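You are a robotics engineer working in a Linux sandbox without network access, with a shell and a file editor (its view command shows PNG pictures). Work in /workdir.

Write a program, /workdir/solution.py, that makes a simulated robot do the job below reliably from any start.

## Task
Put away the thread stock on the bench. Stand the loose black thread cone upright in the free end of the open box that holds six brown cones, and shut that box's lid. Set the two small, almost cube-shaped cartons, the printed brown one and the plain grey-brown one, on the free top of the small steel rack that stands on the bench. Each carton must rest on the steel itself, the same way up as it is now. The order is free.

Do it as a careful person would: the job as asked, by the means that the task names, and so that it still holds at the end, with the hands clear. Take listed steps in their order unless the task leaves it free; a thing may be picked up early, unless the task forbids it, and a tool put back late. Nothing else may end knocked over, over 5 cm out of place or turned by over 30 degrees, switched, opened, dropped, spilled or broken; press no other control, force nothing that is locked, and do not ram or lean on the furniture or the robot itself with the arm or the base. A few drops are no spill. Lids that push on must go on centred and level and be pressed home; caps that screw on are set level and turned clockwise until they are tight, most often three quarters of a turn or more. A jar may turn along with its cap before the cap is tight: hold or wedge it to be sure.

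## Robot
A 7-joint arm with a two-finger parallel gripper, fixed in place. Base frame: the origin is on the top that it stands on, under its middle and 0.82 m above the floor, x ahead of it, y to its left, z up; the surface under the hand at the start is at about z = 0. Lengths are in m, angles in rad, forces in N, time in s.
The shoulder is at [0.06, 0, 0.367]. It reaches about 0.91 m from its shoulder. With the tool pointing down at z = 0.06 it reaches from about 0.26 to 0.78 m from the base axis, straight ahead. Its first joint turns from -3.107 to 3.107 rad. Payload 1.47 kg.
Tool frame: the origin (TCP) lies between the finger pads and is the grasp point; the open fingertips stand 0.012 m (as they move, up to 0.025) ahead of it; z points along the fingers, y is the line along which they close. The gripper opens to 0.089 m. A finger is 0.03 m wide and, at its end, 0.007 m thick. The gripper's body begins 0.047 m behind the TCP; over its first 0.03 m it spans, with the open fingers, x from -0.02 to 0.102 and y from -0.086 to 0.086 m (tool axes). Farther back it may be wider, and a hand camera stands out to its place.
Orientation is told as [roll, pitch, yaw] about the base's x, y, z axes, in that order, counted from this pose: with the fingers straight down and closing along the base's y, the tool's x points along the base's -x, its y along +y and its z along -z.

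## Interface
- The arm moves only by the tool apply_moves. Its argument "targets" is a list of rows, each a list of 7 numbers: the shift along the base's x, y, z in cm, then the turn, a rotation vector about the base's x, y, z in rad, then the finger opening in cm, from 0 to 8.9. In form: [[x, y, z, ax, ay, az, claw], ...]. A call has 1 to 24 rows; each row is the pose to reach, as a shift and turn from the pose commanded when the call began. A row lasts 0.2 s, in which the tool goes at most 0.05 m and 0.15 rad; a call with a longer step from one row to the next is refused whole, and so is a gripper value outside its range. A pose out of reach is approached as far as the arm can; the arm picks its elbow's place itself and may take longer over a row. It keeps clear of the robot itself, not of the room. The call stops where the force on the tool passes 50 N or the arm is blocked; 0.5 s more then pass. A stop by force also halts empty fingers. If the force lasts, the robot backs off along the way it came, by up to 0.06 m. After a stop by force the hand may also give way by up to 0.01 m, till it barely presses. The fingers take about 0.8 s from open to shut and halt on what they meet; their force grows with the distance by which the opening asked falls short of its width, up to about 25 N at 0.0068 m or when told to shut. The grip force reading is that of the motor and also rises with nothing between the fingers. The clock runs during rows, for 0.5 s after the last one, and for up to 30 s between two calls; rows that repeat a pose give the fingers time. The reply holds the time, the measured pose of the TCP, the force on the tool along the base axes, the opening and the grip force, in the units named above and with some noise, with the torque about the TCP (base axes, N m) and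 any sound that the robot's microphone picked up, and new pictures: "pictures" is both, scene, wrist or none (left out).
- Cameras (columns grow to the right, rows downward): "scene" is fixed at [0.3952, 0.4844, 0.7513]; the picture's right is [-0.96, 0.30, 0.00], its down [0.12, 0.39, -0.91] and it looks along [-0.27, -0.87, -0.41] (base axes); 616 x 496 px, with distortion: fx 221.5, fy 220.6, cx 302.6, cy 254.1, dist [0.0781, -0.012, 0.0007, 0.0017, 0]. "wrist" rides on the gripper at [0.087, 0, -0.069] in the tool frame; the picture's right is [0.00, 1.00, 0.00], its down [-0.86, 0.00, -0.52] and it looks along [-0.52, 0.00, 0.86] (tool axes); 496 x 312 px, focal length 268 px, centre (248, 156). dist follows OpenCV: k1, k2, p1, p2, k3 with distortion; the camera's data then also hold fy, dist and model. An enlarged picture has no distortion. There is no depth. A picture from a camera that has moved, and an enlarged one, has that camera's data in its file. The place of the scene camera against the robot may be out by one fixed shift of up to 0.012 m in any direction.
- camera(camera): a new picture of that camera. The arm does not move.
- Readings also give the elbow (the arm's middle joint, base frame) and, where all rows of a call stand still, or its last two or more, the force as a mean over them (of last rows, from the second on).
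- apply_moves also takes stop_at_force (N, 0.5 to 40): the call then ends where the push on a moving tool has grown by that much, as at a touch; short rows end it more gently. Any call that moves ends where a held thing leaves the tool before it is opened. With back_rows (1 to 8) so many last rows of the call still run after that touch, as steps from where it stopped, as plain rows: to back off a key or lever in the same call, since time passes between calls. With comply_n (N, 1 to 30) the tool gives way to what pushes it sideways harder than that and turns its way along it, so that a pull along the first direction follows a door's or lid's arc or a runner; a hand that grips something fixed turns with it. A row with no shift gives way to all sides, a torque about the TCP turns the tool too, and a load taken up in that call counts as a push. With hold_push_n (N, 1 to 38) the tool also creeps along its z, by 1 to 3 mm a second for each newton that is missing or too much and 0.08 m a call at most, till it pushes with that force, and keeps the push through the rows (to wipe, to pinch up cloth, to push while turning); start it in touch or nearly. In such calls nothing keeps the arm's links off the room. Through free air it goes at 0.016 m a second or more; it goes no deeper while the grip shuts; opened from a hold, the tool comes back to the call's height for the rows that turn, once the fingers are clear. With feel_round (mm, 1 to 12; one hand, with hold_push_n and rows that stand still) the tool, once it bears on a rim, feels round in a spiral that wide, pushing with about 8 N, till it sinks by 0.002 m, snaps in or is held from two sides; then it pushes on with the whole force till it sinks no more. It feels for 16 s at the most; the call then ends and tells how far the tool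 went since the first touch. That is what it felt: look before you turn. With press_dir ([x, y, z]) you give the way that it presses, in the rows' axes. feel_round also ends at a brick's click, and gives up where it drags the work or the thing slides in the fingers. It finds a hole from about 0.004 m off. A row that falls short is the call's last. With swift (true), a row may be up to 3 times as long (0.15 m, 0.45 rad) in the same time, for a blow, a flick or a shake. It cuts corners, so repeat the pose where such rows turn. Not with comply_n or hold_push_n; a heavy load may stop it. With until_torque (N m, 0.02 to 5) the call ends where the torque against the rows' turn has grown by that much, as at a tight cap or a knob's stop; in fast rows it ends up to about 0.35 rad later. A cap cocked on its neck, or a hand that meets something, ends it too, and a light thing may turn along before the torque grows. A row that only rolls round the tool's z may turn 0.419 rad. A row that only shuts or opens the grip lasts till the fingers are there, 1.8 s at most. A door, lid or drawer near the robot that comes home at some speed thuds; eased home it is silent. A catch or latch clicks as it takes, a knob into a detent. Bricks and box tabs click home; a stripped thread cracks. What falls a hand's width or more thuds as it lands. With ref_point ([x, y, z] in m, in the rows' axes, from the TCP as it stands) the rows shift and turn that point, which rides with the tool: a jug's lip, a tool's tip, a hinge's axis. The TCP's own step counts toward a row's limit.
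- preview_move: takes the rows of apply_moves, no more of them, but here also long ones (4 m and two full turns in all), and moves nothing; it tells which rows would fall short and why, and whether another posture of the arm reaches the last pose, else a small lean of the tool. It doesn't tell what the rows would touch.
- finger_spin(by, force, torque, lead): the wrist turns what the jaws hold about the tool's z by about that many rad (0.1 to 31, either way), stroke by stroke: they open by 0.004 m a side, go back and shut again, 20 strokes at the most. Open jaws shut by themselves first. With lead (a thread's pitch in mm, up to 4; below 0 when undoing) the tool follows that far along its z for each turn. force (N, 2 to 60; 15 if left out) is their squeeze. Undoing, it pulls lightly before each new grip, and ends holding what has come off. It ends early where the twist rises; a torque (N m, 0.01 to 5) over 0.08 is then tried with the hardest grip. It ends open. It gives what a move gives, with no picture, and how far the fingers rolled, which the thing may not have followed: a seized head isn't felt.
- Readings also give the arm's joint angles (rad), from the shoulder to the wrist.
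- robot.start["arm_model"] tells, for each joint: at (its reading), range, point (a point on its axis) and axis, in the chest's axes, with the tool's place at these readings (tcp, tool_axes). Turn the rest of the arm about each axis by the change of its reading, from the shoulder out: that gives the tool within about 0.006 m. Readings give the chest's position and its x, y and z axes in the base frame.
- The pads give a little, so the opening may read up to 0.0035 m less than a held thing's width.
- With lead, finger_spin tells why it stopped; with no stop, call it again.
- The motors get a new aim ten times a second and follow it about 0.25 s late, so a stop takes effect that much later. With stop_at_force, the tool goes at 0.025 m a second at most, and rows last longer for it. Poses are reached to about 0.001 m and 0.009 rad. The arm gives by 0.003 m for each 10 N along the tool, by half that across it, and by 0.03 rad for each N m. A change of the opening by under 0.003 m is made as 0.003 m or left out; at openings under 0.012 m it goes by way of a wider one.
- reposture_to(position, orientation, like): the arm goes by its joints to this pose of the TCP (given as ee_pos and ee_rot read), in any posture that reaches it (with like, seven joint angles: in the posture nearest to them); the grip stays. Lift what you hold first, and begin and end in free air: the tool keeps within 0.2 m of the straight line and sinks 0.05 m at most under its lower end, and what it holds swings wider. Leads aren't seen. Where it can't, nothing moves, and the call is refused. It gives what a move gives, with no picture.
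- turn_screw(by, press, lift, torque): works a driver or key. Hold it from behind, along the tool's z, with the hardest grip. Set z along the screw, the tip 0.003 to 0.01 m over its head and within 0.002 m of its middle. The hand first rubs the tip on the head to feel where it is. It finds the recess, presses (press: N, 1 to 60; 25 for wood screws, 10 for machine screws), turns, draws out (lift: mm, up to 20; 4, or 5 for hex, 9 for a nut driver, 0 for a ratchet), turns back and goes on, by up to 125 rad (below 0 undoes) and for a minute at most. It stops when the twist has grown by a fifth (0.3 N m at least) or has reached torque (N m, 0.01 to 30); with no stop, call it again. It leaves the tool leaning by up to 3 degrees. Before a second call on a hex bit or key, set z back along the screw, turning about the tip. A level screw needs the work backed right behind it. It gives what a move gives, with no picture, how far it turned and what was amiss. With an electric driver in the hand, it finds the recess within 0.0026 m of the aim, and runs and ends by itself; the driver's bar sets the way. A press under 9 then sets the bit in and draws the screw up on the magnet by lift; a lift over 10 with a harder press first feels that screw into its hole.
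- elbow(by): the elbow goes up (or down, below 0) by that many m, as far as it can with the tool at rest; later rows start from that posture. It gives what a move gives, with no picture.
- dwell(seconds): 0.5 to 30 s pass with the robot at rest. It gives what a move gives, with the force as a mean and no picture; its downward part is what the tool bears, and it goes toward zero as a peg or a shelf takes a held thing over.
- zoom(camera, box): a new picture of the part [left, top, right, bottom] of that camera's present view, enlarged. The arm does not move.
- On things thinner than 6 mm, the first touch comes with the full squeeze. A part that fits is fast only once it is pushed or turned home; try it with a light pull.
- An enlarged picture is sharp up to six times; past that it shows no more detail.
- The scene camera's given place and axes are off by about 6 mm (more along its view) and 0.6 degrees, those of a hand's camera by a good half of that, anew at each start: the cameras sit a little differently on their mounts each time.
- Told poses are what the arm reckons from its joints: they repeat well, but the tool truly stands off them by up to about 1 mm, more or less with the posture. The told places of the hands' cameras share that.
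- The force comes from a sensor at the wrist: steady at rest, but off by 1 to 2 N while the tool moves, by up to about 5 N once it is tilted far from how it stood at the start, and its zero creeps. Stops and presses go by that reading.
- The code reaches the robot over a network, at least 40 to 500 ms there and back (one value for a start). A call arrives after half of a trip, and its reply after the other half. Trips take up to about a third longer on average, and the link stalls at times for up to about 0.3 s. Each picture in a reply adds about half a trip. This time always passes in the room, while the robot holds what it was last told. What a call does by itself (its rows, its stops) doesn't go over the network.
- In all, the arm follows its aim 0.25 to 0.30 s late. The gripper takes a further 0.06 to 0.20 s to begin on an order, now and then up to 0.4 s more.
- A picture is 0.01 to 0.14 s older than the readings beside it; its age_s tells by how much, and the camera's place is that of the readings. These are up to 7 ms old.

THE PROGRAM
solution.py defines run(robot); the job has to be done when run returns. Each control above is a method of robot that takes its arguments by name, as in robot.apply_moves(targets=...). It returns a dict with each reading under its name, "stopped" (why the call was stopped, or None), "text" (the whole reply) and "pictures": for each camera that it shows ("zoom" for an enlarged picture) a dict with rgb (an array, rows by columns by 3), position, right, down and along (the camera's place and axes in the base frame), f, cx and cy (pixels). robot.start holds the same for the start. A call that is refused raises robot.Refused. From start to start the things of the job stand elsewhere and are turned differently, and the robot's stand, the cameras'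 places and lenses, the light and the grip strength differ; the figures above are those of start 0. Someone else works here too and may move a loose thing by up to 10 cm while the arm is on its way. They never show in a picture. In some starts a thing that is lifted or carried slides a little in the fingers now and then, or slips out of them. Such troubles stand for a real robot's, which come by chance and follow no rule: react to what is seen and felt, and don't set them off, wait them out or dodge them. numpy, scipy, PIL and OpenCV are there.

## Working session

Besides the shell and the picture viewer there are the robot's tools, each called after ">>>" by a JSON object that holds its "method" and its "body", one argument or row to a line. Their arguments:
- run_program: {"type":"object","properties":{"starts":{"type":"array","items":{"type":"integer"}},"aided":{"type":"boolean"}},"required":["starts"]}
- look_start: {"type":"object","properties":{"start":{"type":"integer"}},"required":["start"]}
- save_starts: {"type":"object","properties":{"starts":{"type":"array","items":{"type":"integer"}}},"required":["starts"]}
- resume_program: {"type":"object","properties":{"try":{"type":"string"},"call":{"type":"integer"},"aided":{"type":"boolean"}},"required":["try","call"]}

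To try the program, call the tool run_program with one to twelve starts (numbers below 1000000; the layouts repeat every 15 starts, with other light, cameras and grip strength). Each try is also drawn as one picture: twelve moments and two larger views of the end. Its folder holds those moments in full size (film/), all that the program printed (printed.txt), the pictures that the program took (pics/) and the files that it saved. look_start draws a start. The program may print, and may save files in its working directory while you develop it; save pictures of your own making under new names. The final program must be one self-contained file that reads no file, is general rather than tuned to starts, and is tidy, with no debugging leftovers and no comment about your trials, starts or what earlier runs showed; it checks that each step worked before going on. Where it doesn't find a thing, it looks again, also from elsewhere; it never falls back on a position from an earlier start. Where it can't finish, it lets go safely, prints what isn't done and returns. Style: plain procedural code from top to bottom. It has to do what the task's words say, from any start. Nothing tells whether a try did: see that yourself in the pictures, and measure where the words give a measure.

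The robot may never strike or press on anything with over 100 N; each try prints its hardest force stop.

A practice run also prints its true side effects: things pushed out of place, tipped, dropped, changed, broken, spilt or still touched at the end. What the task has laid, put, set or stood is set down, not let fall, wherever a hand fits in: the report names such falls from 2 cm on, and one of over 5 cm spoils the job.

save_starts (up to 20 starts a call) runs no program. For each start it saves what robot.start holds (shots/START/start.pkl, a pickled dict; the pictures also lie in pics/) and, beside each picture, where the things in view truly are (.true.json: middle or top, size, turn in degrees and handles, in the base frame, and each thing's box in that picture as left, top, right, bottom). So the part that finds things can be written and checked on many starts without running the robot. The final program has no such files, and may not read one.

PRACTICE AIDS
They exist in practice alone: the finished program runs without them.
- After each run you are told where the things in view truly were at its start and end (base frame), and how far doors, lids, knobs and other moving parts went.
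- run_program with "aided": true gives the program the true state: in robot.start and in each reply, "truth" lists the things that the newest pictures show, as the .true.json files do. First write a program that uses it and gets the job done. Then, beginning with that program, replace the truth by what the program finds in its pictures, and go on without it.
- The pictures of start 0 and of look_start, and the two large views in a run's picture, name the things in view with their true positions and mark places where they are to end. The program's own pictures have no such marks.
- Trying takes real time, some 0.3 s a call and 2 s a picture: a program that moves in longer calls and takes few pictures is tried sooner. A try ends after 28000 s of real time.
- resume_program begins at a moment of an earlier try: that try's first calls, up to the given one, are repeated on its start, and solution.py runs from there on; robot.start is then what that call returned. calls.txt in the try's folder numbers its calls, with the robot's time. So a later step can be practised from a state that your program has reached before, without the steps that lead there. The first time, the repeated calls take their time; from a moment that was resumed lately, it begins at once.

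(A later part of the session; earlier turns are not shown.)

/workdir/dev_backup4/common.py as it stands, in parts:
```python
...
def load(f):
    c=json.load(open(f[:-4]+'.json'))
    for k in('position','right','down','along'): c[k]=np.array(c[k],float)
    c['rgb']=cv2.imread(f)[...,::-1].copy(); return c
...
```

```bash
cd /workdir; grep -n -B9 "^plain grey carton: stopped" runs/039_start113/log.txt | cut -c1-280; echo; grep -n -v "^  \[\|^> route\|^> confirm\|^> way_aside\|^> surface" runs/039_start115/log.txt | cut -c1-220 | head -110
```

```text
567-  [378] t=994.6 pos=[0.064, -0.2286, 0.1743] rot=[0.005, -0.097, 2.407] F=[0.4, -0.3, 0.2] w=0.0876 g=0.1 J=[-1.265, -0.55, -0.293, 3.0, -0.326, 0.764, -0.532]  
568-> confirm_outline (0.7s) ({'score': 0.7927045822143555, 'top': array([ 0.0553, -0.2217,  0.081 ]), 'angle': np.float64(-0.7283185307179574)}, array([ 0.    , -0.0007,  0.    ]))
569-  [379] t=998.5 pos=[0.0607, -0.2265, 0.1351] rot=[0.0, -0.103, 2.417] F=[0.4, -0.3, 0.4] w=0.0876 g=0.0 J=[-1.274, -0.36, -0.325, 3.028, -0.367, 0.555, -0.529]  
570-  [380] t=999.7 pos=[0.0608, -0.2267, 0.1352] rot=[0.0, -0.103, 2.417] F=[0.5, -0.4, 0.2] w=0.0876 g=0.0 J=[-1.274, -0.361, -0.325, 3.028, -0.367, 0.555, -0.529]  
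571-> confirm_outline (0.6s) ({'score': 0.7845779061317444, 'top': array([ 0.0557, -0.2227,  0.081 ]), 'angle': np.float64(-0.7323254218582692)}, array([ 0.0004, -0.001 ,  0.    ]))
572-  [381] t=1005.3 pos=[0.0556, -0.2232, 0.059] rot=[0.0, -0.103, 2.409] F=[0.5, -0.3, 0.2] w=0.0876 g=0.0 J=[-1.281, 0.119, -0.354, 3.007, -0.435, 0.096, -0.468]  
573-  [382] t=1007.7 pos=[0.0557, -0.2232, 0.0595] rot=[-0.005, -0.096, 2.41] F=[0.6, 0.1, 3.7] w=0.0788 g=14.2 J=[-1.314, 0.113, -0.321, 3.012, -0.398, 0.093, -0.506]  
574-  [383] t=1010.9 pos=[0.0553, -0.2219, 0.1661] rot=[-0.002, -0.103, 2.41] F=[0.3, -0.1, -1.6] w=0.0788 g=13.9 J=[-1.386, -0.534, -0.195, 3.026, -0.264, 0.73, -0.616]  stopped in row 10: the arm was blocked (arm near the robot's body); the commanded pose is now the measured on
575-      TRUTH grey thread box ([0.055, -0.221, 0.149], 139.0, 1, None)
576:plain grey carton: stopped in row 10: the arm was blocked (arm near the robot's body); the commanded pose is now the measured one
--
630-  [419] t=1102.6 pos=[0.2742, -0.221, 0.2753] rot=[0.0, -0.002, -0.742] F=[0.6, -0.1, 0.2] w=0.0889 g=0.1 J=[-0.897, -0.51, 0.091, 2.67, 0.054, 0.977, 3.037]  
631-  [420] t=1104.6 pos=[0.2749, -0.2208, 0.1747] rot=[0.0, -0.002, -0.744] F=[0.6, -0.2, 0.6] w=0.0889 g=0.1 J=[-0.906, -0.255, 0.115, 2.808, 0.052, 0.585, 3.047]  
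632-  [421] t=1108.4 pos=[0.0544, -0.2206, 0.1748] rot=[0.0, -0.002, -0.744] F=[0.4, -0.1, 0.2] w=0.0889 g=0.2 J=[-2.056, -0.745, 0.635, 3.063, 0.59, 0.808, 1.892]  
633-  [422] t=1109.6 pos=[0.0544, -0.2207, 0.1748] rot=[-0.003, 0.0, -0.742] F=[0.4, -0.2, 0.2] w=0.0889 g=0.0 J=[-2.056, -0.745, 0.639, 3.063, 0.59, 0.808, 1.894]  
634-> confirm_outline (0.6s) ({'score': 0.7114652395248413, 'top': array([ 0.0539, -0.2217,  0.081 ]), 'angle': np.float64(-0.7283185307179575)}, array([-0.0007, -0.0007,  0.    ]))
635-  [423] t=1113.5 pos=[0.0548, -0.2215, 0.1348] rot=[0.0, 0.002, -0.733] F=[0.3, 0.0, 0.3] w=0.0889 g=0.1 J=[-2.009, -0.476, 0.616, 3.093, 0.562, 0.517, 1.927]  
636-  [424] t=1114.7 pos=[0.0547, -0.2217, 0.135] rot=[-0.002, 0.002, -0.733] F=[0.2, -0.1, 0.4] w=0.0889 g=0.1 J=[-2.009, -0.478, 0.616, 3.093, 0.562, 0.517, 1.927]  
637-> confirm_outline (0.7s) ({'score': 0.6786417365074158, 'top': array([ 0.0539, -0.2217,  0.081 ]), 'angle': np.float64(-0.7235987755982978)}, array([0., 0., 0.]))
638-  [425] t=1119.3 pos=[0.0533, -0.2222, 0.0834] rot=[0.003, 0.0, -0.723] F=[0.4, -0.3, -0.1] w=0.0889 g=0.1 J=[-2.114, -0.072, 0.646, 3.089, 0.38, 0.122, 2.016]  stopped in row 14: the arm was blocked (arm near the robot's body); the commanded pose is now the measured one
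639:plain grey carton: stopped in row 14: the arm was blocked (arm near the robot's body); the commanded pose is now the measured one

2:      TRUTH thread cone ([0.55, -0.12, 0.042], 90.0, 0, None)
3:      TRUTH lid ([0.48, -0.323, 0.098], None, None, 105.0)
4:      TRUTH Sitarvik thread box ([0.155, -0.23, 0.05], -25.0, 0, None)
5:      TRUTH grey thread box ([0.014, -0.217, 0.043], -4.0, 0, None)
76:> find_things (6.1s) (18, array([ 0.0011, -0.0007, -0.0002,  0.0036, -0.0033,  0.0051]), {'rack': {'score': 0.676274299621582, 'top': array([ 0.1147, -0.4925,  0.27  ]), 'angle': np.float64(1.570796326794901), 'front'
112:> find_things (15.0s) (24, array([ 0.0011, -0.0007, -0.0002,  0.0036, -0.0033,  0.0051]), {'rack': {'score': 0.6763278245925903, 'top': array([ 0.1148, -0.4925,  0.27  ]), 'angle': np.float64(-1.5707963267948966), 'f
113:> plan_cone (6.5s) (np.float64(0.0036), '[ 0.5483 -0.1195  0.068 ] head=-60 lean=-0.00 J=[-0.    0.47  0.81]')
130:      TRUTH thread cone ([0.549, -0.12, 0.162], 90.0, 0, None)
133:      TRUTH thread cone ([0.549, -0.12, 0.202], 90.0, 0, None)
135:      TRUTH thread cone ([0.527, -0.154, 0.042], 120.0, 0, None)
136:black cone: the black cone is not between the fingers
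191:> find_things (3.3s) (12, array([ 0.0011, -0.0007, -0.0002,  0.0036, -0.0033,  0.0051]), {'box': {'score': 0.7077502012252808, 'top': array([ 0.479 , -0.2696,  0.097 ]), 'angle': np.float64(0.00886457071743886), 'fre
192:> plan_cone (5.4s) (np.float64(0.0035), '[ 0.5245 -0.1533  0.068 ] head=-90 lean=-0.00 J=[-0.    0.44  1.26]')
204:      TRUTH thread cone ([0.526, -0.154, 0.162], 120.0, 0, None)
207:      TRUTH thread cone ([0.524, -0.152, 0.042], 118.0, 0, None)
208:black cone: the black cone is not between the fingers
257:> find_things (2.9s) (12, array([ 0.0011, -0.0007, -0.0002,  0.0036, -0.0033,  0.0051]), {'box': {'score': 0.7002511024475098, 'top': array([ 0.4794, -0.272 ,  0.097 ]), 'angle': np.float64(0.00026433326683080946), '
258:> plan_cone (5.5s) (np.float64(0.0035), '[ 0.5229 -0.1516  0.068 ] head=-90 lean=-0.00 J=[-0.    0.44  1.26]')
270:      TRUTH thread cone ([0.522, -0.152, 0.042], 117.0, 0, None)
271:black cone: the black cone is not between the fingers
312:> find_things (3.0s) (12, array([ 0.0011, -0.0007, -0.0002,  0.0036, -0.0033,  0.0051]), {'box': {'score': 0.7141573429107666, 'top': array([ 0.4792, -0.27  ,  0.097 ]), 'angle': np.float64(-3.135447170511437), 'free
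313:> plan_cone (4.9s) (np.float64(0.0035), '[ 0.5217 -0.1513  0.068 ] head=-90 lean=-0.00 J=[-0.    0.44  1.26]')
323:      TRUTH thread cone ([0.499, -0.065, 0.019], -139.0, 96, None)
325:black cone: the black cone is not between the fingers
367:> find_lying_cone (5.8s) {'score': 0.9441078901290894, 'top': array([ 0.4975, -0.0654,  0.038 ]), 'angle': np.float64(4.956735075663896)}
368:> find_things (8.7s) (12, array([ 0.0011, -0.0007, -0.0002,  0.0036, -0.0033,  0.0051]), {'box': {'score': 0.7182245254516602, 'top': array([ 0.4787, -0.2697,  0.097 ]), 'angle': np.float64(0.006145483078355687), 'fr
369:> plan_cone_rescue (1.8s) (np.float64(0.005188421897822638), '[ 0.4975 -0.0654  0.0306] head=-76 lean=0.15 J=[0.37 0.4  0.81]', np.float64(0.1499999999999997))
375:> find_lying_cone (0.6s) {'score': 0.7880884408950806, 'top': array([ 0.4985, -0.0674,  0.038 ]), 'angle': np.float64(4.956735075663896)}
378:> find_lying_cone (0.7s) {'score': 0.7650810480117798, 'top': array([ 0.499 , -0.0683,  0.038 ]), 'angle': np.float64(4.956735075663896)}
382:      TRUTH thread cone ([0.499, -0.066, 0.139], -135.0, 95, None)
383:> plan_cone_parking (2.2s) [ 0.5008 -0.0535  0.0294] head=0 lean=0.15 J=[-0.04  0.51 -0.08]
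386:      TRUTH thread cone ([0.502, -0.053, 0.098], -59.0, 95, None)
388:      TRUTH thread cone ([0.462, -0.055, 0.019], -60.0, 96, None)
389:> set_down SETBACK the black cone is not between the fingers
390:black cone: the black cone is not between the fingers
433:> find_lying_cone (5.9s) {'score': 1.0158418416976929, 'top': array([ 0.461 , -0.0539,  0.038 ]), 'angle': np.float64(0.06981317007977318)}
434:> find_things (8.7s) (12, array([ 0.0011, -0.0007, -0.0002,  0.0036, -0.0033,  0.0051]), {'box': {'score': 0.7053743004798889, 'top': array([ 0.479 , -0.2719,  0.097 ]), 'angle': np.float64(0.008821556980972554), 'fr
435:> plan_cone_rescue (2.0s) (np.float64(0.03432146018366025), '[ 0.461  -0.0539  0.0333] head=4 lean=0.55 J=[-0.1   1.04 -0.08]', np.float64(-1.0))
441:> find_lying_cone (0.6s) {'score': 0.8270594477653503, 'top': array([ 0.459 , -0.0539,  0.038 ]), 'angle': np.float64(0.06981317007977318)}
444:> find_lying_cone (0.6s) {'score': 0.8095816969871521, 'top': array([ 0.459 , -0.0548,  0.038 ]), 'angle': np.float64(0.06981317007977318)}
448:      TRUTH thread cone ([0.462, -0.056, 0.139], -60.0, 96, None)
449:> plan_cone_parking (1.2s) [0.6448 0.0425 0.0443] head=-80 lean=-1.00 J=[-1.06  1.23  2.49]
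452:      TRUTH thread cone ([0.504, -0.042, 0.133], -149.0, 79, None)
454:      TRUTH thread cone ([0.558, -0.024, 0.128], 163.0, 55, None)
456:      TRUTH thread cone ([0.607, -0.002, 0.127], 135.0, 31, None)
459:      TRUTH thread cone ([0.648, 0.028, 0.124], 110.0, 8, None)
462:      TRUTH thread cone ([0.647, 0.034, 0.042], 106.0, 1, None)
463:> set_down SETBACK the black cone did not come to rest at the expected height
464:black cone: the black cone did not come to rest at the expected height
466:      TRUTH thread cone ([0.647, 0.034, 0.072], 106.0, 0, None)
469:      TRUTH thread cone ([0.606, 0.026, 0.077], 123.0, 18, None)
471:      TRUTH thread cone ([0.539, 0.008, 0.092], 148.0, 41, None)
474:      TRUTH thread cone ([0.467, -0.021, 0.115], 176.0, 64, None)
477:      TRUTH thread cone ([0.406, -0.059, 0.143], -113.0, 87, None)
480:      TRUTH thread cone ([0.406, -0.059, 0.081], -116.0, 87, None)
482:      TRUTH thread cone ([0.406, -0.059, 0.021], -69.0, 92, None)
485:      TRUTH thread cone ([0.407, -0.062, 0.019], -62.0, 96, None)
534:> find_lying_cone (5.9s) {'score': 0.9923105835914612, 'top': array([ 0.4051, -0.0611,  0.038 ]), 'angle': np.float64(0.06981317007977318)}
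535:> find_things (9.2s) (12, array([ 0.0011, -0.0007, -0.0002,  0.0036, -0.0033,  0.0051]), {'box': {'score': 0.715162456035614, 'top': array([ 0.479 , -0.2717,  0.097 ]), 'angle': np.float64(0.003295268499248896), 'fre
536:> plan_cone_rescue (1.7s) (np.float64(0.03432146018366025), '[ 0.4051 -0.0611  0.0333] head=4 lean=0.55 J=[-0.13  0.92 -0.08]', np.float64(-1.0))
541:> find_lying_cone (0.7s) {'score': 0.7972405552864075, 'top': array([ 0.4041, -0.0611,  0.038 ]), 'angle': np.float64(0.06981317007977318)}
544:> find_lying_cone (0.5s) {'score': 0.7957158088684082, 'top': array([ 0.4041, -0.062 ,  0.038 ]), 'angle': np.float64(0.06981317007977318)}
548:      TRUTH thread cone ([0.407, -0.061, 0.139], -61.0, 96, None)
549:> plan_cone_parking (1.3s) [0.6448 0.0425 0.0443] head=-60 lean=-1.00 J=[-1.42  1.    2.57]
552:      TRUTH thread cone ([0.46, -0.051, 0.134], -143.0, 78, None)
554:      TRUTH thread cone ([0.53, -0.031, 0.13], 175.0, 54, None)
556:      TRUTH thread cone ([0.594, -0.005, 0.127], 151.0, 31, None)
560:      TRUTH thread cone ([0.654, 0.031, 0.126], 132.0, 6, None)
562:      TRUTH thread cone ([0.654, 0.03, 0.063], 132.0, 7, None)
564:      TRUTH thread cone ([0.654, 0.031, 0.043], 132.0, 6, None)
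566:      TRUTH thread cone ([0.651, 0.035, 0.042], 131.0, 0, None)
568:> set_down (0.0s) [0.6448 0.0425 0.0443] head=-60 lean=-1.00 J=[-1.42  1.    2.57]
591:> find_things (0.4s) (6, array([ 0.0011, -0.0007, -0.0002,  0.0036, -0.0033,  0.0051]), {'black cone': {'top': array([0.649 , 0.0349, 0.083 ]), 'score': np.float32(1.1167763)}, 'other cones': [array([ 0.6593, -0.1585
592:> plan_cone (4.0s) (np.float64(0.004), '[0.649  0.0349 0.068 ] head=0 lean=-0.00 J=[0.01 0.66 0.05]')
604:      TRUTH thread cone ([0.653, 0.036, 0.042], 132.0, 0, None)
605:black cone: the black cone is not between the fingers
650:> find_things (3.0s) (12, array([ 0.0011, -0.0007, -0.0002,  0.0036, -0.0033,  0.0051]), {'box': {'score': 0.7140389680862427, 'top': array([ 0.4793, -0.2699,  0.097 ]), 'angle': np.float64(-3.135447170511437), 'free
651:> plan_cone (4.5s) (np.float64(0.0037), '[0.6518 0.0348 0.068 ] head=0 lean=-0.00 J=[0.01 0.66 0.05]')
664:      TRUTH thread cone ([0.652, 0.035, 0.161], 132.0, 0, None)
667:      TRUTH thread cone ([0.653, 0.035, 0.042], 135.0, 0, None)
668:black cone: the black cone is not between the fingers
717:> find_things (2.8s) (12, array([ 0.0011, -0.0007, -0.0002,  0.0036, -0.0033,  0.0051]), {'box': {'score': 0.6961581707000732, 'top': array([ 0.4792, -0.2728,  0.097 ]), 'angle': np.float64(0.0007283935332600411), 'f
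718:> plan_cone (4.7s) (np.float64(0.0037), '[0.6514 0.0346 0.068 ] head=0 lean=-0.00 J=[0.01 0.66 0.05]')
730:      TRUTH thread cone ([0.653, 0.035, 0.161], 135.0, 0, None)
733:      TRUTH thread cone ([0.652, 0.034, 0.202], 135.0, 0, None)
735:      TRUTH thread cone ([0.477, 0.026, 0.195], 135.0, 0, None)
737:      TRUTH thread cone ([0.467, -0.096, 0.042], 171.0, 0, None)
738:black cone: the black cone is not between the fingers
795:> find_things (3.0s) (12, array([ 0.0011, -0.0007, -0.0002,  0.0036, -0.0033,  0.0051]), {'box': {'score': 0.7023073434829712, 'top': array([ 0.4791, -0.2715,  0.097 ]), 'angle': np.float64(0.006145483078355742), 'fr
796:> plan_cone (2.5s) (np.float64(0.004), '[ 0.4661 -0.0958  0.068 ] head=-15 lean=-0.00 J=[0.   0.31 0.03]')
809:      TRUTH thread cone ([0.467, -0.097, 0.162], 171.0, 0, None)
812:      TRUTH thread cone ([0.467, -0.097, 0.201], 171.0, 0, None)
815:      TRUTH thread cone ([0.461, -0.134, 0.202], -174.0, 0, None)
818:      TRUTH thread cone ([0.448, -0.181, 0.202], -154.0, 0, None)
821:      TRUTH thread cone ([0.429, -0.228, 0.201], -134.0, 0, None)
824:      TRUTH thread cone ([0.404, -0.274, 0.202], -113.0, 1, None)
827:      TRUTH thread cone ([0.405, -0.273, 0.195], -113.0, 1, None)
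831:      TRUTH thread cone ([0.404, -0.27, 0.18], -113.0, 1, None)
833:      TRUTH thread cone ([0.404, -0.27, 0.116], -113.0, 1, None)
835:      TRUTH thread cone ([0.405, -0.269, 0.052], -113.0, 0, None)
837:      TRUTH thread cone ([0.404, -0.27, 0.045], -113.0, 0, None)
840:> set_down (0.0s) [ 0.4045 -0.2685  0.071 ] head=60 lean=-0.00 J=[ 0.01  0.35 -1.73]
845:> plan_lid_sweep (0.8s) ('[ 0.4799 -0.4113  0.181 ] head=90 lean=0.00 J=[ 0.    0.87 -2.36]', array([ 0.4789, -0.236 ,  0.15  ]))
852:      TRUTH lid ([0.48, -0.323, 0.098], None, None, 16.3)
854:      TRUTH lid ([0.48, -0.323, 0.098], None, None, 15.1)
861:> plan_carton (1.3s) ('printed brown carton', np.float64(0.0131), '[ 0.1534 -0.2315  0.075 ] head=66 lean=-0.00 J=[-0.    0.08 -2.33]', array([-0.,  0., -0.]), array([-0.,  0., -0.]))
862:> plan_carton (2.5s) ('plain grey carton', np.float64(0.0015), '[ 0.0116 -0.2185  0.06  ] head=-3 lean=-0.00 J=[ 0.   -0.04 -1.73]', array([-0.,  0., -0.]), array([-0.,  0., -0.]))
863:> plan_carton (1.2s) ('printed brown carton', np.float64(0.0131), '[ 0.1534 -0.2315  0.075 ] head=66 lean=-0.00 J=[-0.    0.08 -2.33]', array([-0.,  0., -0.]), array([-0.,  0., -0.]))
879:      TRUTH Sitarvik thread box ([0.155, -0.23, 0.171], -25.0, 0, None)
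882:      TRUTH thread cone ([0.406, -0.271, 0.045], -113.0, 0, None)
```

```bash
cd /workdir; cat > dev/d34.py <<'E'
import glob,re,ast,sys
import numpy as np
for d in sorted(glob.glob('runs/%s*'%sys.argv[1])):
    try: L=open(d+'/log.txt').read().split('\n')
    except Exception: continue
    cur=[]
    def flush():
        if cur and min(c[0] for c in cur)<0.235: print(d[9:],' '.join(f"{r:.2f}/{z:.2f}:{j3:+.1f}{'' if j4<3 else '!'}{'B' if b else ''}" for r,z,j3,j4,b in cur))
        cur.clear()
    for l in L:
        m=re.match(r'  \[(\d+)\] t=\S+ pos=(\[.*?\]).*J=(\[.*?\])',l)
        if m:
            p=ast.literal_eval(m[2]); J=ast.literal_eval(m[3]); r=np.hypot(p[0]-0.06,p[1])
            if r<0.32 and p[2]<0.3 and p[1]<0:
                e=(r,p[2],J[2],J[3],'blocked' in l)
                if not cur or abs(cur[-1][1]-e[1])+abs(cur[-1][0]-e[0])>0.004 or e[4] or abs(cur[-1][2]-e[2])>0.1: cur.append(e)
            else: flush()
E
python3 dev/d34.py 039; echo; python3 dev/d34.py 032; python3 - <<'E'
import pickle,glob
f=sorted(glob.glob('/workdir/shots/*/start.pkl'))[0]
s=pickle.load(open(f,'rb'))
for j in s['arm_model']['joints'] if isinstance(s['arm_model'],dict) and 'joints' in s['arm_model'] else [s['arm_model']]: print(j)
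E
```

```text
start101 0.31/0.17:+0.1 0.25/0.17:-0.0! 0.22/0.17:-1.2 0.22/0.16:-1.4 0.22/0.15:-1.4 0.22/0.18:-1.3 0.23/0.17:-1.3 0.29/0.17:-1.4 0.31/0.18:-1.4 0.31/0.22:-1.2 0.31/0.22:-1.0 0.31/0.21:-0.4 0.31/0.21:-0.0
start101 0.28/0.17:-0.2 0.23/0.17:+0.1 0.23/0.13:+0.1! 0.22/0.08:+0.1! 0.22/0.06:-0.1! 0.22/0.18:+0.2! 0.29/0.18:+1.1
start106 0.30/0.23:+0.2 0.30/0.23:+0.0 0.30/0.18:+0.0 0.22/0.17:+0.0! 0.22/0.13:+0.0! 0.22/0.06:+0.1! 0.22/0.18:+0.0! 0.25/0.18:+0.2 0.31/0.18:+0.4 0.30/0.28:+0.3
start112 0.26/0.19:-0.0 0.21/0.19:+0.1 0.20/0.15:+0.1 0.19/0.07:+0.1! 0.19/0.19:+0.1! 0.27/0.19:-0.0
start113 0.28/0.27:+0.3 0.28/0.27:+0.0 0.28/0.17:-0.0 0.23/0.17:-0.3! 0.23/0.14:-0.3! 0.22/0.06:-0.4! 0.22/0.17:-0.2!B 0.22/0.06:-0.2! 0.23/0.16:-0.1! 0.23/0.17:-0.1! 0.22/0.18:-0.2! 0.22/0.12:-0.2! 0.22/0.07:-0.2! 0.22/0.14:-0.2! 0.28/0.14:+0.1 0.28/0.22:+0.1 0.32/0.21:+0.1
start113 0.31/0.28:+0.1 0.31/0.17:+0.1 0.22/0.17:+0.6! 0.22/0.13:+0.6! 0.22/0.08:+0.6!B 0.22/0.17:+0.5! 0.30/0.17:+0.9 0.30/0.26:+0.7 0.30/0.26:+0.2
start113 0.30/0.24:-0.1 0.30/0.17:-0.1 0.23/0.17:-0.1! 0.24/0.14:-0.2! 0.24/0.06:+0.0! 0.24/0.18:-0.1! 0.30/0.18:+0.2
start114 0.31/0.24:-0.0 0.31/0.17:-0.0 0.22/0.18:-0.1! 0.22/0.13:-0.1! 0.22/0.06:+0.1! 0.22/0.18:-0.2! 0.23/0.18:+0.1! 0.28/0.18:+0.3 0.31/0.18:+0.4 0.31/0.28:+0.4
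start115 0.32/0.23:-0.4 0.30/0.17:-0.5 0.30/0.17:-0.0 0.22/0.18:-0.1! 0.22/0.14:-0.2! 0.22/0.06:+0.1! 0.22/0.18:-0.2! 0.31/0.22:+0.9
start116 0.32/0.23:+0.0 0.31/0.24:+0.0 0.31/0.17:+0.0 0.22/0.18:-0.1! 0.22/0.14:-0.1! 0.22/0.06:+0.0! 0.22/0.18:-0.1! 0.31/0.18:+0.4
start117 0.32/0.21:+0.4 0.32/0.21:+0.0 0.29/0.21:+0.0 0.29/0.17:+0.0 0.22/0.17:-0.2! 0.22/0.13:-0.2! 0.21/0.06:-0.3! 0.21/0.18:-0.1! 0.24/0.18:+0.1 0.28/0.18:+0.2
start43 0.30/0.27:+0.3 0.30/0.27:+0.0 0.30/0.17:+0.0 0.22/0.18:+0.0! 0.22/0.13:+0.0! 0.22/0.06:-0.0! 0.22/0.18:+0.1! 0.26/0.18:+0.3 0.31/0.18:+0.4
start60 0.32/0.23:+0.4 0.32/0.23:+0.0 0.31/0.23:+0.0 0.31/0.17:-0.0 0.22/0.17:-0.1! 0.22/0.13:-0.1! 0.22/0.06:+0.0! 0.22/0.18:-0.1! 0.24/0.18:+0.2! 0.29/0.18:+0.4 0.31/0.18:+0.4 0.31/0.26:+0.4
start62 0.31/0.23:-0.0 0.31/0.18:-0.0 0.25/0.17:-0.2 0.22/0.18:-1.3 0.22/0.16:-1.4 0.22/0.17:-1.3 0.23/0.17:-1.3 0.29/0.17:-1.4 0.31/0.17:-1.4 0.31/0.21:-1.2 0.31/0.21:-1.0 0.31/0.21:-0.4 0.31/0.21:-0.0
start62 0.31/0.17:-0.1 0.22/0.18:+0.2! 0.22/0.14:+0.4! 0.22/0.06:+0.1! 0.22/0.18:+0.3! 0.30/0.18:+1.2

start43 0.22/0.29:+0.1 0.22/0.21:+0.1! 0.22/0.13:+0.1! 0.22/0.06:+0.0! 0.22/0.18:+0.2! 0.31/0.20:+0.6
start72 0.22/0.21:-0.1 0.22/0.13:-0.1! 0.21/0.06:-0.2! 0.22/0.16:-0.1! 0.22/0.21:-0.0
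start72 0.22/0.21:-0.1 0.22/0.13:-0.1! 0.22/0.06:-0.2 0.22/0.18:-0.1! 0.29/0.22:+0.5
start75 0.22/0.29:-0.0 0.22/0.21:-0.1! 0.22/0.14:-0.1! 0.22/0.06:+0.0! 0.22/0.18:-0.1! 0.31/0.20:+0.5
start76 0.22/0.27:+0.0 0.22/0.21:+0.0! 0.22/0.13:+0.0! 0.22/0.06:+0.0! 0.22/0.18:+0.0! 0.31/0.20:+0.5
start77 0.22/0.29:-0.1 0.22/0.21:-0.1! 0.22/0.14:-0.1! 0.22/0.21:-0.1!
start80 0.22/0.29:-0.0 0.22/0.21:-0.1! 0.22/0.14:-0.1! 0.22/0.06:-0.0! 0.22/0.18:-0.1! 0.31/0.20:+0.5
start82 0.22/0.26:+0.1 0.22/0.22:+0.1 0.21/0.15:+0.1 0.19/0.07:+0.2! 0.19/0.20:+0.1 0.26/0.21:+0.1
start83 0.23/0.21:+0.0 0.23/0.13:-0.0! 0.22/0.06:-0.1 0.22/0.18:+0.0! 0.29/0.20:+0.4
{'at': [-0.81961, -0.28658, 0.30927, 1.62647, 0.08831, 1.78774, 2.63876], 'range': [[-3.05433, 3.05433], [-2.02458, 2.05949], [-3.05433, 3.05433], [-0.05236, 3.15905], [-3.05433, 3.05433], [-1.65806, 3.10669], [-3.05433, 3.05433]], 'point': [[0.06, 0.0, 0.0], [0.06, 0.0, 0.0], [0.0035, 0.0605, 0.2811], [0.0479, 0.0364, 0.2952], [0.3296, -0.1109, 0.4444], [0.3296, -0.1109, 0.4444], [0.3962, -0.1475, 0.3475]], 'axis': [[0.0, 0.0, 1.0], [0.7309, 0.6825, 0.0], [-0.1929, 0.2066, 0.9592], [0.4969, 0.8635, -0.0861], [0.8555, -0.4708, 0.2156], [0.4821, 0.8761, 0.0001], [0.0004, -0.0001, -1.0]], 'slides': [False, False, False, False, False, False, False], 'tcp': [0.3963, -0.1475, 0.1977], 'tool_axes': [[-1.0, 0.0002, -0.0004], [0.0002, 1.0, -0.0001], [0.0004, -0.0001, -1.0]]}
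```

```bash
cd /workdir; cat dev/d22.py; cat dev/d26.py; cat dev/sl.py | head -40; sed -n 876,900p runs/039_start115/log.txt | cut -c1-230; sed -n 124,136p runs/039_start115/log.txt | cut -c1-230; sed -n 264,271p runs/039_start115/log.txt | cut -c1-230
```

```text
import glob,re,ast
import numpy as np
for d in sorted(glob.glob('runs/01[89]*')+glob.glob('runs/02[2-9]*')+glob.glob('runs/0[3-9]*')):
    try: L=open(d+'/log.txt').read().split('\n')
    except Exception: continue
    for i,l in enumerate(L):
        m=re.match(r'(printed|plain).* is not between',l)
        if m:
            k=max(j for j in range(i) if L[j].startswith('  ['))
            g=max(j for j in range(i) if L[j].startswith('> confirm_outline'))
            t0=float(re.search(r't=(\S+)',[x for x in L[g:] if x.startswith('  [')][1])[1])
            p=re.search(r't=(\S+) pos=(\[.*?\]) rot=(\[.*?\])',L[k]); rot=ast.literal_eval(p[3])
            nm='Sitarvik' if m[1]=='printed' else 'grey'
            nxt=[x for x in L[k:k+45] if 'TRUTH '+nm in x]
            print(d[5:],m[1][:5],'dt %.1f'%(float(p[1])-t0),np.round(ast.literal_eval(p[2]),2),'tilt %.2f'%np.hypot(*rot[:2]),'->',nxt[0].split('box')[1] if nxt else '')
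import glob,re,ast
import numpy as np
n=0
for d in sorted(glob.glob('runs/01[89]*')+glob.glob('runs/02[2-6]*')+glob.glob('runs/03[2-9]*')+glob.glob('runs/0[4-9]*')):
    try: L=open(d+'/log.txt').read().split('\n')
    except Exception: continue
    n+=1
    for i,l in enumerate(L):
        if re.match(r'black cone: the black cone is not between',l):
            k=max(j for j in range(i) if L[j].startswith('  ['))
            p=re.search(r't=(\S+) pos=(\[.*?\]) rot=(\[.*?\])',L[k])
            nxt=[x for x in L[k:k+30] if 'TRUTH thread cone' in x]
            print(d[5:],np.round(ast.literal_eval(p[2]),2),'->',nxt[-1].split('cone')[1] if nxt else '', 'DONE' if 'The job is done.' in L else 'NOT')
print(n)
import sys,re,ast,numpy as np
for run in sys.argv[1:]:
    out=[]; last={}
    L=open(f'/workdir/runs/{run}/log.txt').read().split('\n')
    for l in L:
        m=re.match(r'  \[(\d+)\] t=([\d.]+) pos=(\[.*?\]).* w=([\d.]+) g=([\d.]+)',l)
        if m:
            n,t,p,w,g=int(m[1]),float(m[2]),np.array(ast.literal_eval(m[3])),float(m[4]),float(m[5])
            if 'left the tool' in l: out.append(f'[{n} t{t:.0f} OUT z{p[2]:.2f}]')
        m=re.match(r'      TRUTH (.*?) (\(.*)',l)
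        if m and m[1]!='lid' and w>0.025 and g>3:
            c,yaw,tilt,_=ast.literal_eval(m[2]); d=p[2]-c[2]
            if np.linalg.norm(p-c)<0.1: out.append(f'{m[1][:2]}{n}:t{t:.0f} z{p[2]:.2f} d{d*1000:.0f}/{tilt}')
    print(run,' '.join(out))
  [582] t=1297.1 pos=[0.1539, -0.232, 0.0749] rot=[-0.002, 0.0, -2.005] F=[0.4, 0.5, -0.4] w=0.088 g=0.0 J=[-0.984, 0.058, -0.169, 3.0, 0.093, 0.086, -2.384]  
  [583] t=1298.6 pos=[0.1537, -0.2321, 0.0751] rot=[-0.004, -0.002, -2.007] F=[0.5, -0.2, -0.1] w=0.0736 g=17.6 J=[-0.983, 0.058, -0.175, 3.002, 0.086, 0.086, -2.377]  
  [584] t=1301.3 pos=[0.1541, -0.2319, 0.1952] rot=[0.0, 0.0, -2.005] F=[0.4, 0.1, -2.4] w=0.0736 g=17.2 J=[-1.056, -0.576, -0.155, 2.969, -0.124, 0.749, -2.232]  
      TRUTH Sitarvik thread box ([0.155, -0.23, 0.171], -25.0, 0, None)
> way_aside (0.4s) (array([ 0.1541, -0.2319,  0.1952]), [array([ 0.1541, -0.2319,  0.1952]), array([ 0.1541, -0.2319,  0.1952]), array([ 0.2234, -0.2719,  0.1952])], np.float64(0.01))
  [585] t=1304.0 pos=[0.2244, -0.2723, 0.1944] rot=[0.005, 0.002, -2.005] F=[0.1, 0.3, -0.3] w=0.0704 g=0.0 J=[-0.93, -0.283, -0.106, 2.759, -0.04, 0.66, -2.135] thud stopped in row 6: the held thing left the tool; the commanded p
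      TRUTH thread cone ([0.406, -0.271, 0.045], -113.0, 0, None)
      TRUTH Sitarvik thread box ([0.271, -0.296, 0.062], -27.0, 47, None)
printed brown carton: the printed brown carton is not between the fingers
  [586] t=1309.1 pos=[0.2242, -0.272, 0.2931] rot=[0.007, 0.002, -2.005] F=[0.3, 0.2, -0.2] w=0.0704 g=0.0 J=[-0.915, -0.497, -0.108, 2.606, -0.054, 1.026, -2.119]  
  [587] t=1310.0 pos=[0.2243, -0.2721, 0.2942] rot=[0.007, 0.002, -2.005] F=[0.2, 0.4, -0.4] w=0.0704 g=0.1 J=[-0.915, -0.497, -0.108, 2.604, -0.054, 1.03, -2.117]  
  [588] t=1312.2 pos=[0.2243, -0.2721, 0.2941] rot=[0.007, 0.002, -2.005] F=[0.2, 0.3, -0.3] w=0.0 g=22.9 J=[-0.915, -0.497, -0.108, 2.604, -0.054, 1.03, -2.117]  
> route (0.3s) (np.float64(0.468), [0.03, 0.03, 0.03])
  [589] t=1317.6 pos=[0.1924, -0.2804, 0.398] rot=[0.26, 0.006, 1.843] F=[0.5, 0.3, -0.5] w=0.0 g=22.7 J=[-1.487, -0.59, 0.422, 2.335, -0.03, 1.393, 0.169]  
  [590] t=1321.5 pos=[0.1709, -0.2831, 0.4671] rot=[0.0, 0.438, 0.215] F=[0.5, 0.3, -0.4] w=0.0 g=23.0 J=[-1.993, -0.747, 0.74, 2.131, 0.038, 1.592, 1.531]  
  [591] t=1323.0 pos=[0.1708, -0.283, 0.4672] rot=[-0.005, 0.436, 0.214] F=[0.7, 0.6, -0.4] w=0.0 g=22.4 J=[-1.382, -0.52, 0.368, 2.126, -0.239, 1.627, 1.857]  
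  [592] t=1324.5 pos=[0.1706, -0.2828, 0.4674] rot=[-0.007, 0.438, 0.215] F=[0.5, 0.6, -0.2] w=0.0 g=22.4 J=[-0.876, -0.473, 0.002, 2.114, -0.391, 1.698, 2.04]  
  [593] t=1325.4 pos=[0.1705, -0.2828, 0.4675] rot=[-0.007, 0.436, 0.215] F=[0.4, 0.5, -0.3] w=0.0 g=23.1 J=[-0.878, -0.473, 0.003, 2.114, -0.389, 1.698, 2.039]  
> route (0.4s) (np.float64(0.468), [0.03, 0.03, 0.03])
  [594] t=1327.5 pos=[0.2586, -0.2333, 0.4677] rot=[-0.023, 0.442, 0.527] F=[0.4, 0.6, -0.4] w=0.0 g=22.4 J=[-0.738, -0.476, 0.148, 2.119, -0.344, 1.66, 1.993]  
  [595] t=1328.4 pos=[0.2586, -0.2332, 0.4676] rot=[-0.023, 0.442, 0.536] F=[0.5, 0.3, -0.5] w=0.0 g=22.5 J=[-0.737, -0.48, 0.147, 2.121, -0.344, 1.658, 1.988]  
> route (0.3s) (np.float64(0.468), [0.03, 0.03, 0.03])
  [596] t=1330.5 pos=[0.3223, -0.1542, 0.4674] rot=[-0.003, 0.436, 0.873] F=[0.5, 0.3, -0.4] w=0.0 g=22.8 J=[-0.59, -0.494, 0.279, 2.119, -0.279, 1.648, 1.915]  
  [597] t=1331.9 pos=[0.322, -0.1543, 0.4677] rot=[-0.003, 0.435, 0.871] F=[0.3, 0.5, -0.4] w=0.0 g=22.5 J=[-0.202, -0.466, -0.005, 2.107, -0.389, 1.705, 2.049]  
  [598] t=1332.8 pos=[0.322, -0.1543, 0.4678] rot=[-0.003, 0.435, 0.871] F=[0.5, 0.4, -0.3] w=0.0 g=22.5 J=[-0.204, -0.466, -0.003, 2.107, -0.387, 1.705, 2.049]  
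  [88] t=195.2 pos=[0.5492, -0.1212, 0.1377] rot=[0.0, 0.005, 2.094] F=[0.6, 0.5, 0.1] w=0.0525 g=0.1 J=[-0.316, 0.405, 0.075, 2.11, -0.058, 0.627, 0.848]  
  [89] t=196.1 pos=[0.5492, -0.1212, 0.138] rot=[0.0, 0.005, 2.094] F=[0.4, 0.4, 0.1] w=0.0525 g=0.0 J=[-0.318, 0.403, 0.077, 2.11, -0.058, 0.627, 0.848]  
> confirm_tube (0.0s) (array([ 0.5498, -0.1215,  0.083 ]), array([0.0005, 0.    , 0.    ]))
  [90] t=200.3 pos=[0.5501, -0.1222, 0.0676] rot=[-0.005, 0.0, 2.094] F=[0.4, 0.4, 0.0] w=0.0525 g=0.0 J=[-0.337, 0.578, 0.087, 2.093, -0.096, 0.469, 0.869]  
  [91] t=202.2 pos=[0.5501, -0.1221, 0.0677] rot=[-0.005, 0.0, 2.094] F=[0.6, 0.7, 0.3] w=0.0371 g=28.1 J=[-0.337, 0.578, 0.087, 2.094, -0.096, 0.469, 0.869]  
  [92] t=204.9 pos=[0.55, -0.1218, 0.1886] rot=[-0.003, -0.005, 2.094] F=[0.4, 0.3, -0.6] w=0.0371 g=28.2 J=[-0.351, 0.304, 0.11, 2.08, -0.04, 0.759, 0.831]  
      TRUTH thread cone ([0.549, -0.12, 0.162], 90.0, 0, None)
> route (0.5s) (np.float64(0.229), [0.03, 0.02, 0.02])
  [93] t=207.7 pos=[0.5501, -0.1219, 0.2286] rot=[-0.003, -0.005, 2.094] F=[0.3, 0.2, -1.0] w=0.0371 g=27.9 J=[-0.351, 0.236, 0.11, 2.047, -0.026, 0.862, 0.82]  
      TRUTH thread cone ([0.549, -0.12, 0.202], 90.0, 0, None)
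  [94] t=209.9 pos=[0.5168, -0.1687, 0.2276] rot=[-0.002, -0.002, 2.787] F=[0.7, 0.4, 0.3] w=0.0195 g=0.1 J=[-0.478, 0.183, 0.129, 2.121, -0.028, 0.841, 0.021] thud stopped in row 7: the held thing left the tool; the commanded pos
      TRUTH thread cone ([0.527, -0.154, 0.042], 120.0, 0, None)
black cone: the black cone is not between the fingers
  [185] t=392.6 pos=[0.5236, -0.1542, 0.1381] rot=[0.002, 0.0, 1.576] F=[0.3, 0.2, 0.3] w=0.0528 g=0.1 J=[-0.229, 0.367, -0.093, 2.168, 0.059, 0.611, 1.204]  
  [186] t=393.5 pos=[0.5237, -0.1542, 0.1384] rot=[0.0, 0.0, 1.576] F=[0.2, 0.3, 0.3] w=0.0528 g=0.0 J=[-0.229, 0.367, -0.093, 2.168, 0.059, 0.611, 1.204]  
> confirm_tube (0.0s) (array([ 0.5234, -0.1546,  0.083 ]), array([ 0.    , -0.0005,  0.    ]))
  [187] t=397.6 pos=[0.5229, -0.1539, 0.0678] rot=[0.003, 0.0, 1.567] F=[0.4, 0.2, 0.0] w=0.0528 g=0.1 J=[-0.237, 0.543, -0.079, 2.157, 0.093, 0.449, 1.187]  
  [188] t=399.1 pos=[0.5243, -0.1543, 0.0682] rot=[0.002, 0.0, 1.567] F=[0.3, 0.1, 0.7] w=0.0368 g=28.3 J=[-0.237, 0.545, -0.079, 2.154, 0.093, 0.449, 1.187]  
  [189] t=400.8 pos=[0.5216, -0.1537, 0.1231] rot=[0.002, 0.0, 1.567] F=[0.2, 0.3, -0.2] w=0.0195 g=0.0 J=[-0.218, 0.398, -0.103, 2.178, 0.073, 0.571, 1.199]  stopped in row 5: the held thing left the tool; the commanded pose is n
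      TRUTH thread cone ([0.522, -0.152, 0.042], 117.0, 0, None)
black cone: the black cone is not between the fingers
```

View /workdir/runs/039_start115/film.png

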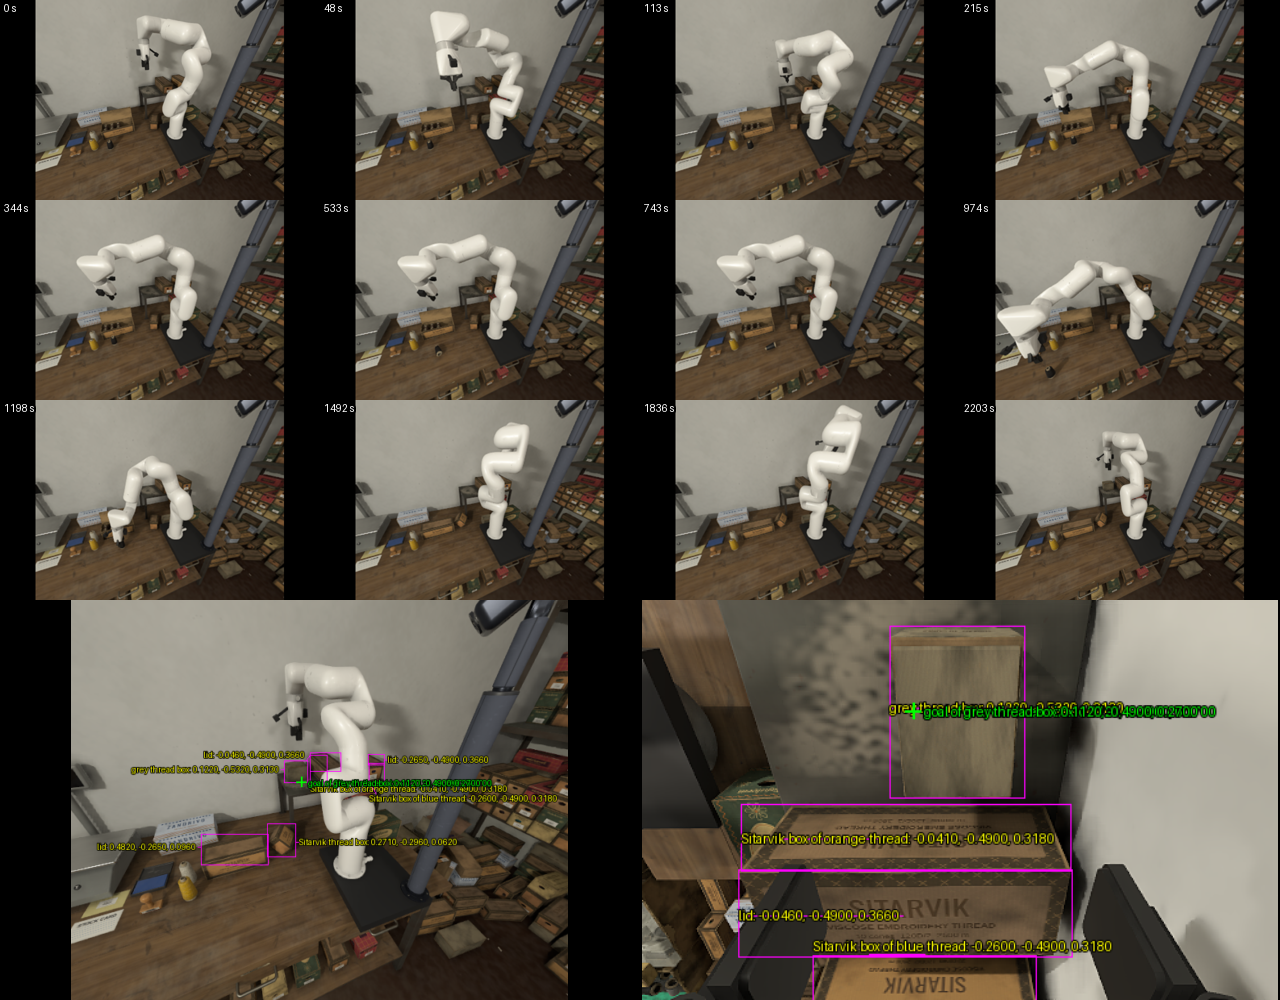

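```bash
cd /workdir; python3 dev/d22.py | cut -c1-130; grep -n "heap" runs/039_start115/log.txt | head -3
```

```text
018_start19 print dt 8.4 [0.33 0.4  0.42] tilt 0.01 ->  ([0.18, 0.408, 0.038], -85.0, 90, None)
018_start20 print dt 5.7 [ 0.22 -0.22  0.31] tilt 0.01 ->  ([0.203, -0.246, 0.05], 133.0, 0, None)
018_start20 plain dt 2.2 [ 0.08 -0.26  0.15] tilt 0.00 ->  ([0.081, -0.259, 0.043], 93.0, 0, None)
018_start26 print dt 9.9 [ 0.17 -0.28  0.42] tilt 0.00 ->  ([0.166, -0.28, 0.05], 160.0, 0, None)
018_start26 plain dt 7.8 [ 0.04 -0.22  0.5 ] tilt 0.11 ->  ([0.118, -0.212, 0.044], 79.0, 2, None)
019_start41 plain dt 1.8 [ 0.04 -0.22  0.14] tilt 0.00 ->  ([0.039, -0.222, 0.043], 88.0, 0, None)
019_start42 print dt 8.3 [ 0.16 -0.22  0.52] tilt 0.01 ->  ([0.16, -0.221, 0.05], 90.0, 0, None)
019_start46 print dt 5.5 [ 0.2  -0.23  0.3 ] tilt 0.01 ->  ([0.2, -0.237, 0.05], 5.0, 0, None)
023_start55 plain dt 9.3 [ 0.1  -0.38  0.39] tilt 0.08 ->  ([0.124, -0.396, 0.313], 1.0, 0, None)
023_start55 plain dt 0.0 [ 0.13 -0.39  0.33] tilt 0.01 ->  ([0.124, -0.393, 0.313], 1.0, 0, None)
023_start55 plain dt 0.0 [ 0.13 -0.39  0.33] tilt 0.00 ->  ([0.124, -0.39, 0.313], 1.0, 0, None)
023_start55 plain dt 0.0 [ 0.13 -0.38  0.33] tilt 0.00 ->  ([0.124, -0.386, 0.313], 2.0, 0, None)
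023_start55 plain dt 0.0 [ 0.12 -0.39  0.33] tilt 0.00 ->  ([0.124, -0.388, 0.313], 2.0, 0, None)
023_start55 plain dt 0.0 [ 0.12 -0.38  0.33] tilt 0.00 ->  ([0.124, -0.384, 0.313], 2.0, 0, None)
023_start55 plain dt 0.0 [ 0.12 -0.38  0.33] tilt 0.00 ->  ([0.123, -0.38, 0.313], 2.0, 0, None)
023_start55 plain dt 0.0 [ 0.12 -0.38  0.33] tilt 0.01 ->  ([0.123, -0.382, 0.313], 2.0, 0, None)
023_start58 plain dt 2.2 [ 0.09 -0.22  0.16] tilt 0.00 ->  ([0.091, -0.223, 0.043], 92.0, 0, None)
023_start58 plain dt 8.8 [ 0.09 -0.22  0.28] tilt 0.01 ->  ([0.091, -0.222, 0.043], 87.0, 0, None)
023_start60 plain dt 10.3 [ 0.04 -0.22  0.31] tilt 0.01 ->  ([0.037, -0.219, 0.043], 90.0, 0, None)
025_start60 print dt 13.0 [ 0.16 -0.22  0.41] tilt 0.00 ->  ([0.162, -0.219, 0.05], 41.0, 0, None)
025_start60 plain dt 2.7 [ 0.04 -0.22  0.16] tilt 0.01 ->  ([0.04, -0.226, 0.043], 84.0, 0, None)
025_start60 plain dt 2.7 [ 0.04 -0.22  0.17] tilt 0.01 ->  ([0.039, -0.221, 0.043], 85.0, 0, None)
026_start68 print dt 5.5 [ 0.22 -0.21  0.36] tilt 0.16 ->  ([0.202, -0.2, 0.05], 163.0, 0, None)
026_start71 plain dt 1.9 [ 0.04 -0.22  0.14] tilt 0.01 ->  ([0.041, -0.221, 0.162], 89.0, 0, None)
026_start72 print dt 14.9 [ 0.07 -0.53  0.39] tilt 0.00 ->  ([0.074, -0.53, 0.32], 92.0, 0, None)
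026_start72 print dt 2.5 [ 0.07 -0.53  0.46] tilt 0.00 ->  ([0.074, -0.523, 0.32], 94.0, 0, None)
026_start72 print dt 4.9 [ 0.08 -0.52  0.48] tilt 0.00 ->  ([0.074, -0.522, 0.32], 94.0, 0, None)
026_start72 print dt 11.6 [ 0.07 -0.52  0.47] tilt 0.01 ->  ([0.086, -0.569, 0.308], -86.0, 90, None)
026_start73 plain dt 6.3 [ 0.09 -0.22  0.22] tilt 0.05 ->  ([0.085, -0.194, 0.043], 97.0, 0, None)
026_start73 plain dt 2.1 [ 0.08 -0.19  0.16] tilt 0.10 ->  ([0.084, -0.194, 0.162], 97.0, 0, None)
030_start72 plain dt 2.4 [ 0.01 -0.21  0.18] tilt 0.10 ->  ([0.01, -0.215, 0.043], 139.0, 0, None)
030_start72 plain dt 2.1 [ 0.02 -0.23  0.15] tilt 0.01 ->  ([0.012, -0.221, 0.043], 138.0, 0, None)
032_start72 plain dt 2.1 [ 0.01 -0.21  0.16] tilt 0.09 ->  ([0.007, -0.212, 0.043], 137.0, 0, None)
032_start80 print dt 2.3 [ 0.22 -0.22  0.19] tilt 0.01 ->  ([0.224, -0.217, 0.169], 127.0, 0, None)
032_start82 print dt 8.2 [ 0.26 -0.17  0.41] tilt 0.20 ->  ([0.265, -0.168, 0.05], 76.0, 0, None)
034_start101 plain dt 2.7 [ 0.04 -0.22  0.18] tilt 0.00 ->  ([0.039, -0.218, 0.043], 90.0, 0, None)
039_start115 print dt 5.4 [ 0.22 -0.27  0.19] tilt 0.01 ->  ([0.271, -0.296, 0.062], -27.0, 47, None)
039_start115 plain dt 10.6 [ 0.34 -0.13  0.32] tilt 0.01 ->  ([0.34, -0.128, 0.043], -3.0, 0, None)
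039_start116 print dt 2.1 [ 0.16 -0.22  0.18] tilt 0.01 -> 
039_start117 print dt 9.1 [ 0.21 -0.28  0.42] tilt 0.01 ->  ([0.172, -0.307, 0.052], 76.0, 2, None)
039_start117 print dt 5.2 [ 0.22 -0.26  0.29] tilt 0.00 ->  ([0.211, -0.23, 0.05], 70.0, 0, None)
039_start60 print dt 2.3 [ 0.16 -0.22  0.19] tilt 0.00 ->  ([0.164, -0.221, 0.17], 41.0, 0, None)
039_start60 print dt 7.6 [ 0.23 -0.26  0.32] tilt 0.00 ->  ([0.233, -0.262, 0.05], 41.0, 0, None)
039_start60 print dt 6.3 [ 0.23 -0.26  0.41] tilt 0.11 ->  ([0.233, -0.261, 0.05], 40.0, 0, None)
039_start60 plain dt 18.5 [ 0.28 -0.22  0.26] tilt 0.01 ->  ([0.275, -0.243, 0.043], 84.0, 0, None)
039_start60 plain dt 2.6 [ 0.27 -0.24  0.18] tilt 0.00 ->  ([0.274, -0.242, 0.162], 85.0, 1, None)
039_start60 plain dt 8.2 [ 0.25 -0.29  0.4 ] tilt 0.01 ->  ([0.254, -0.274, 0.043], 63.0, 0, None)
```

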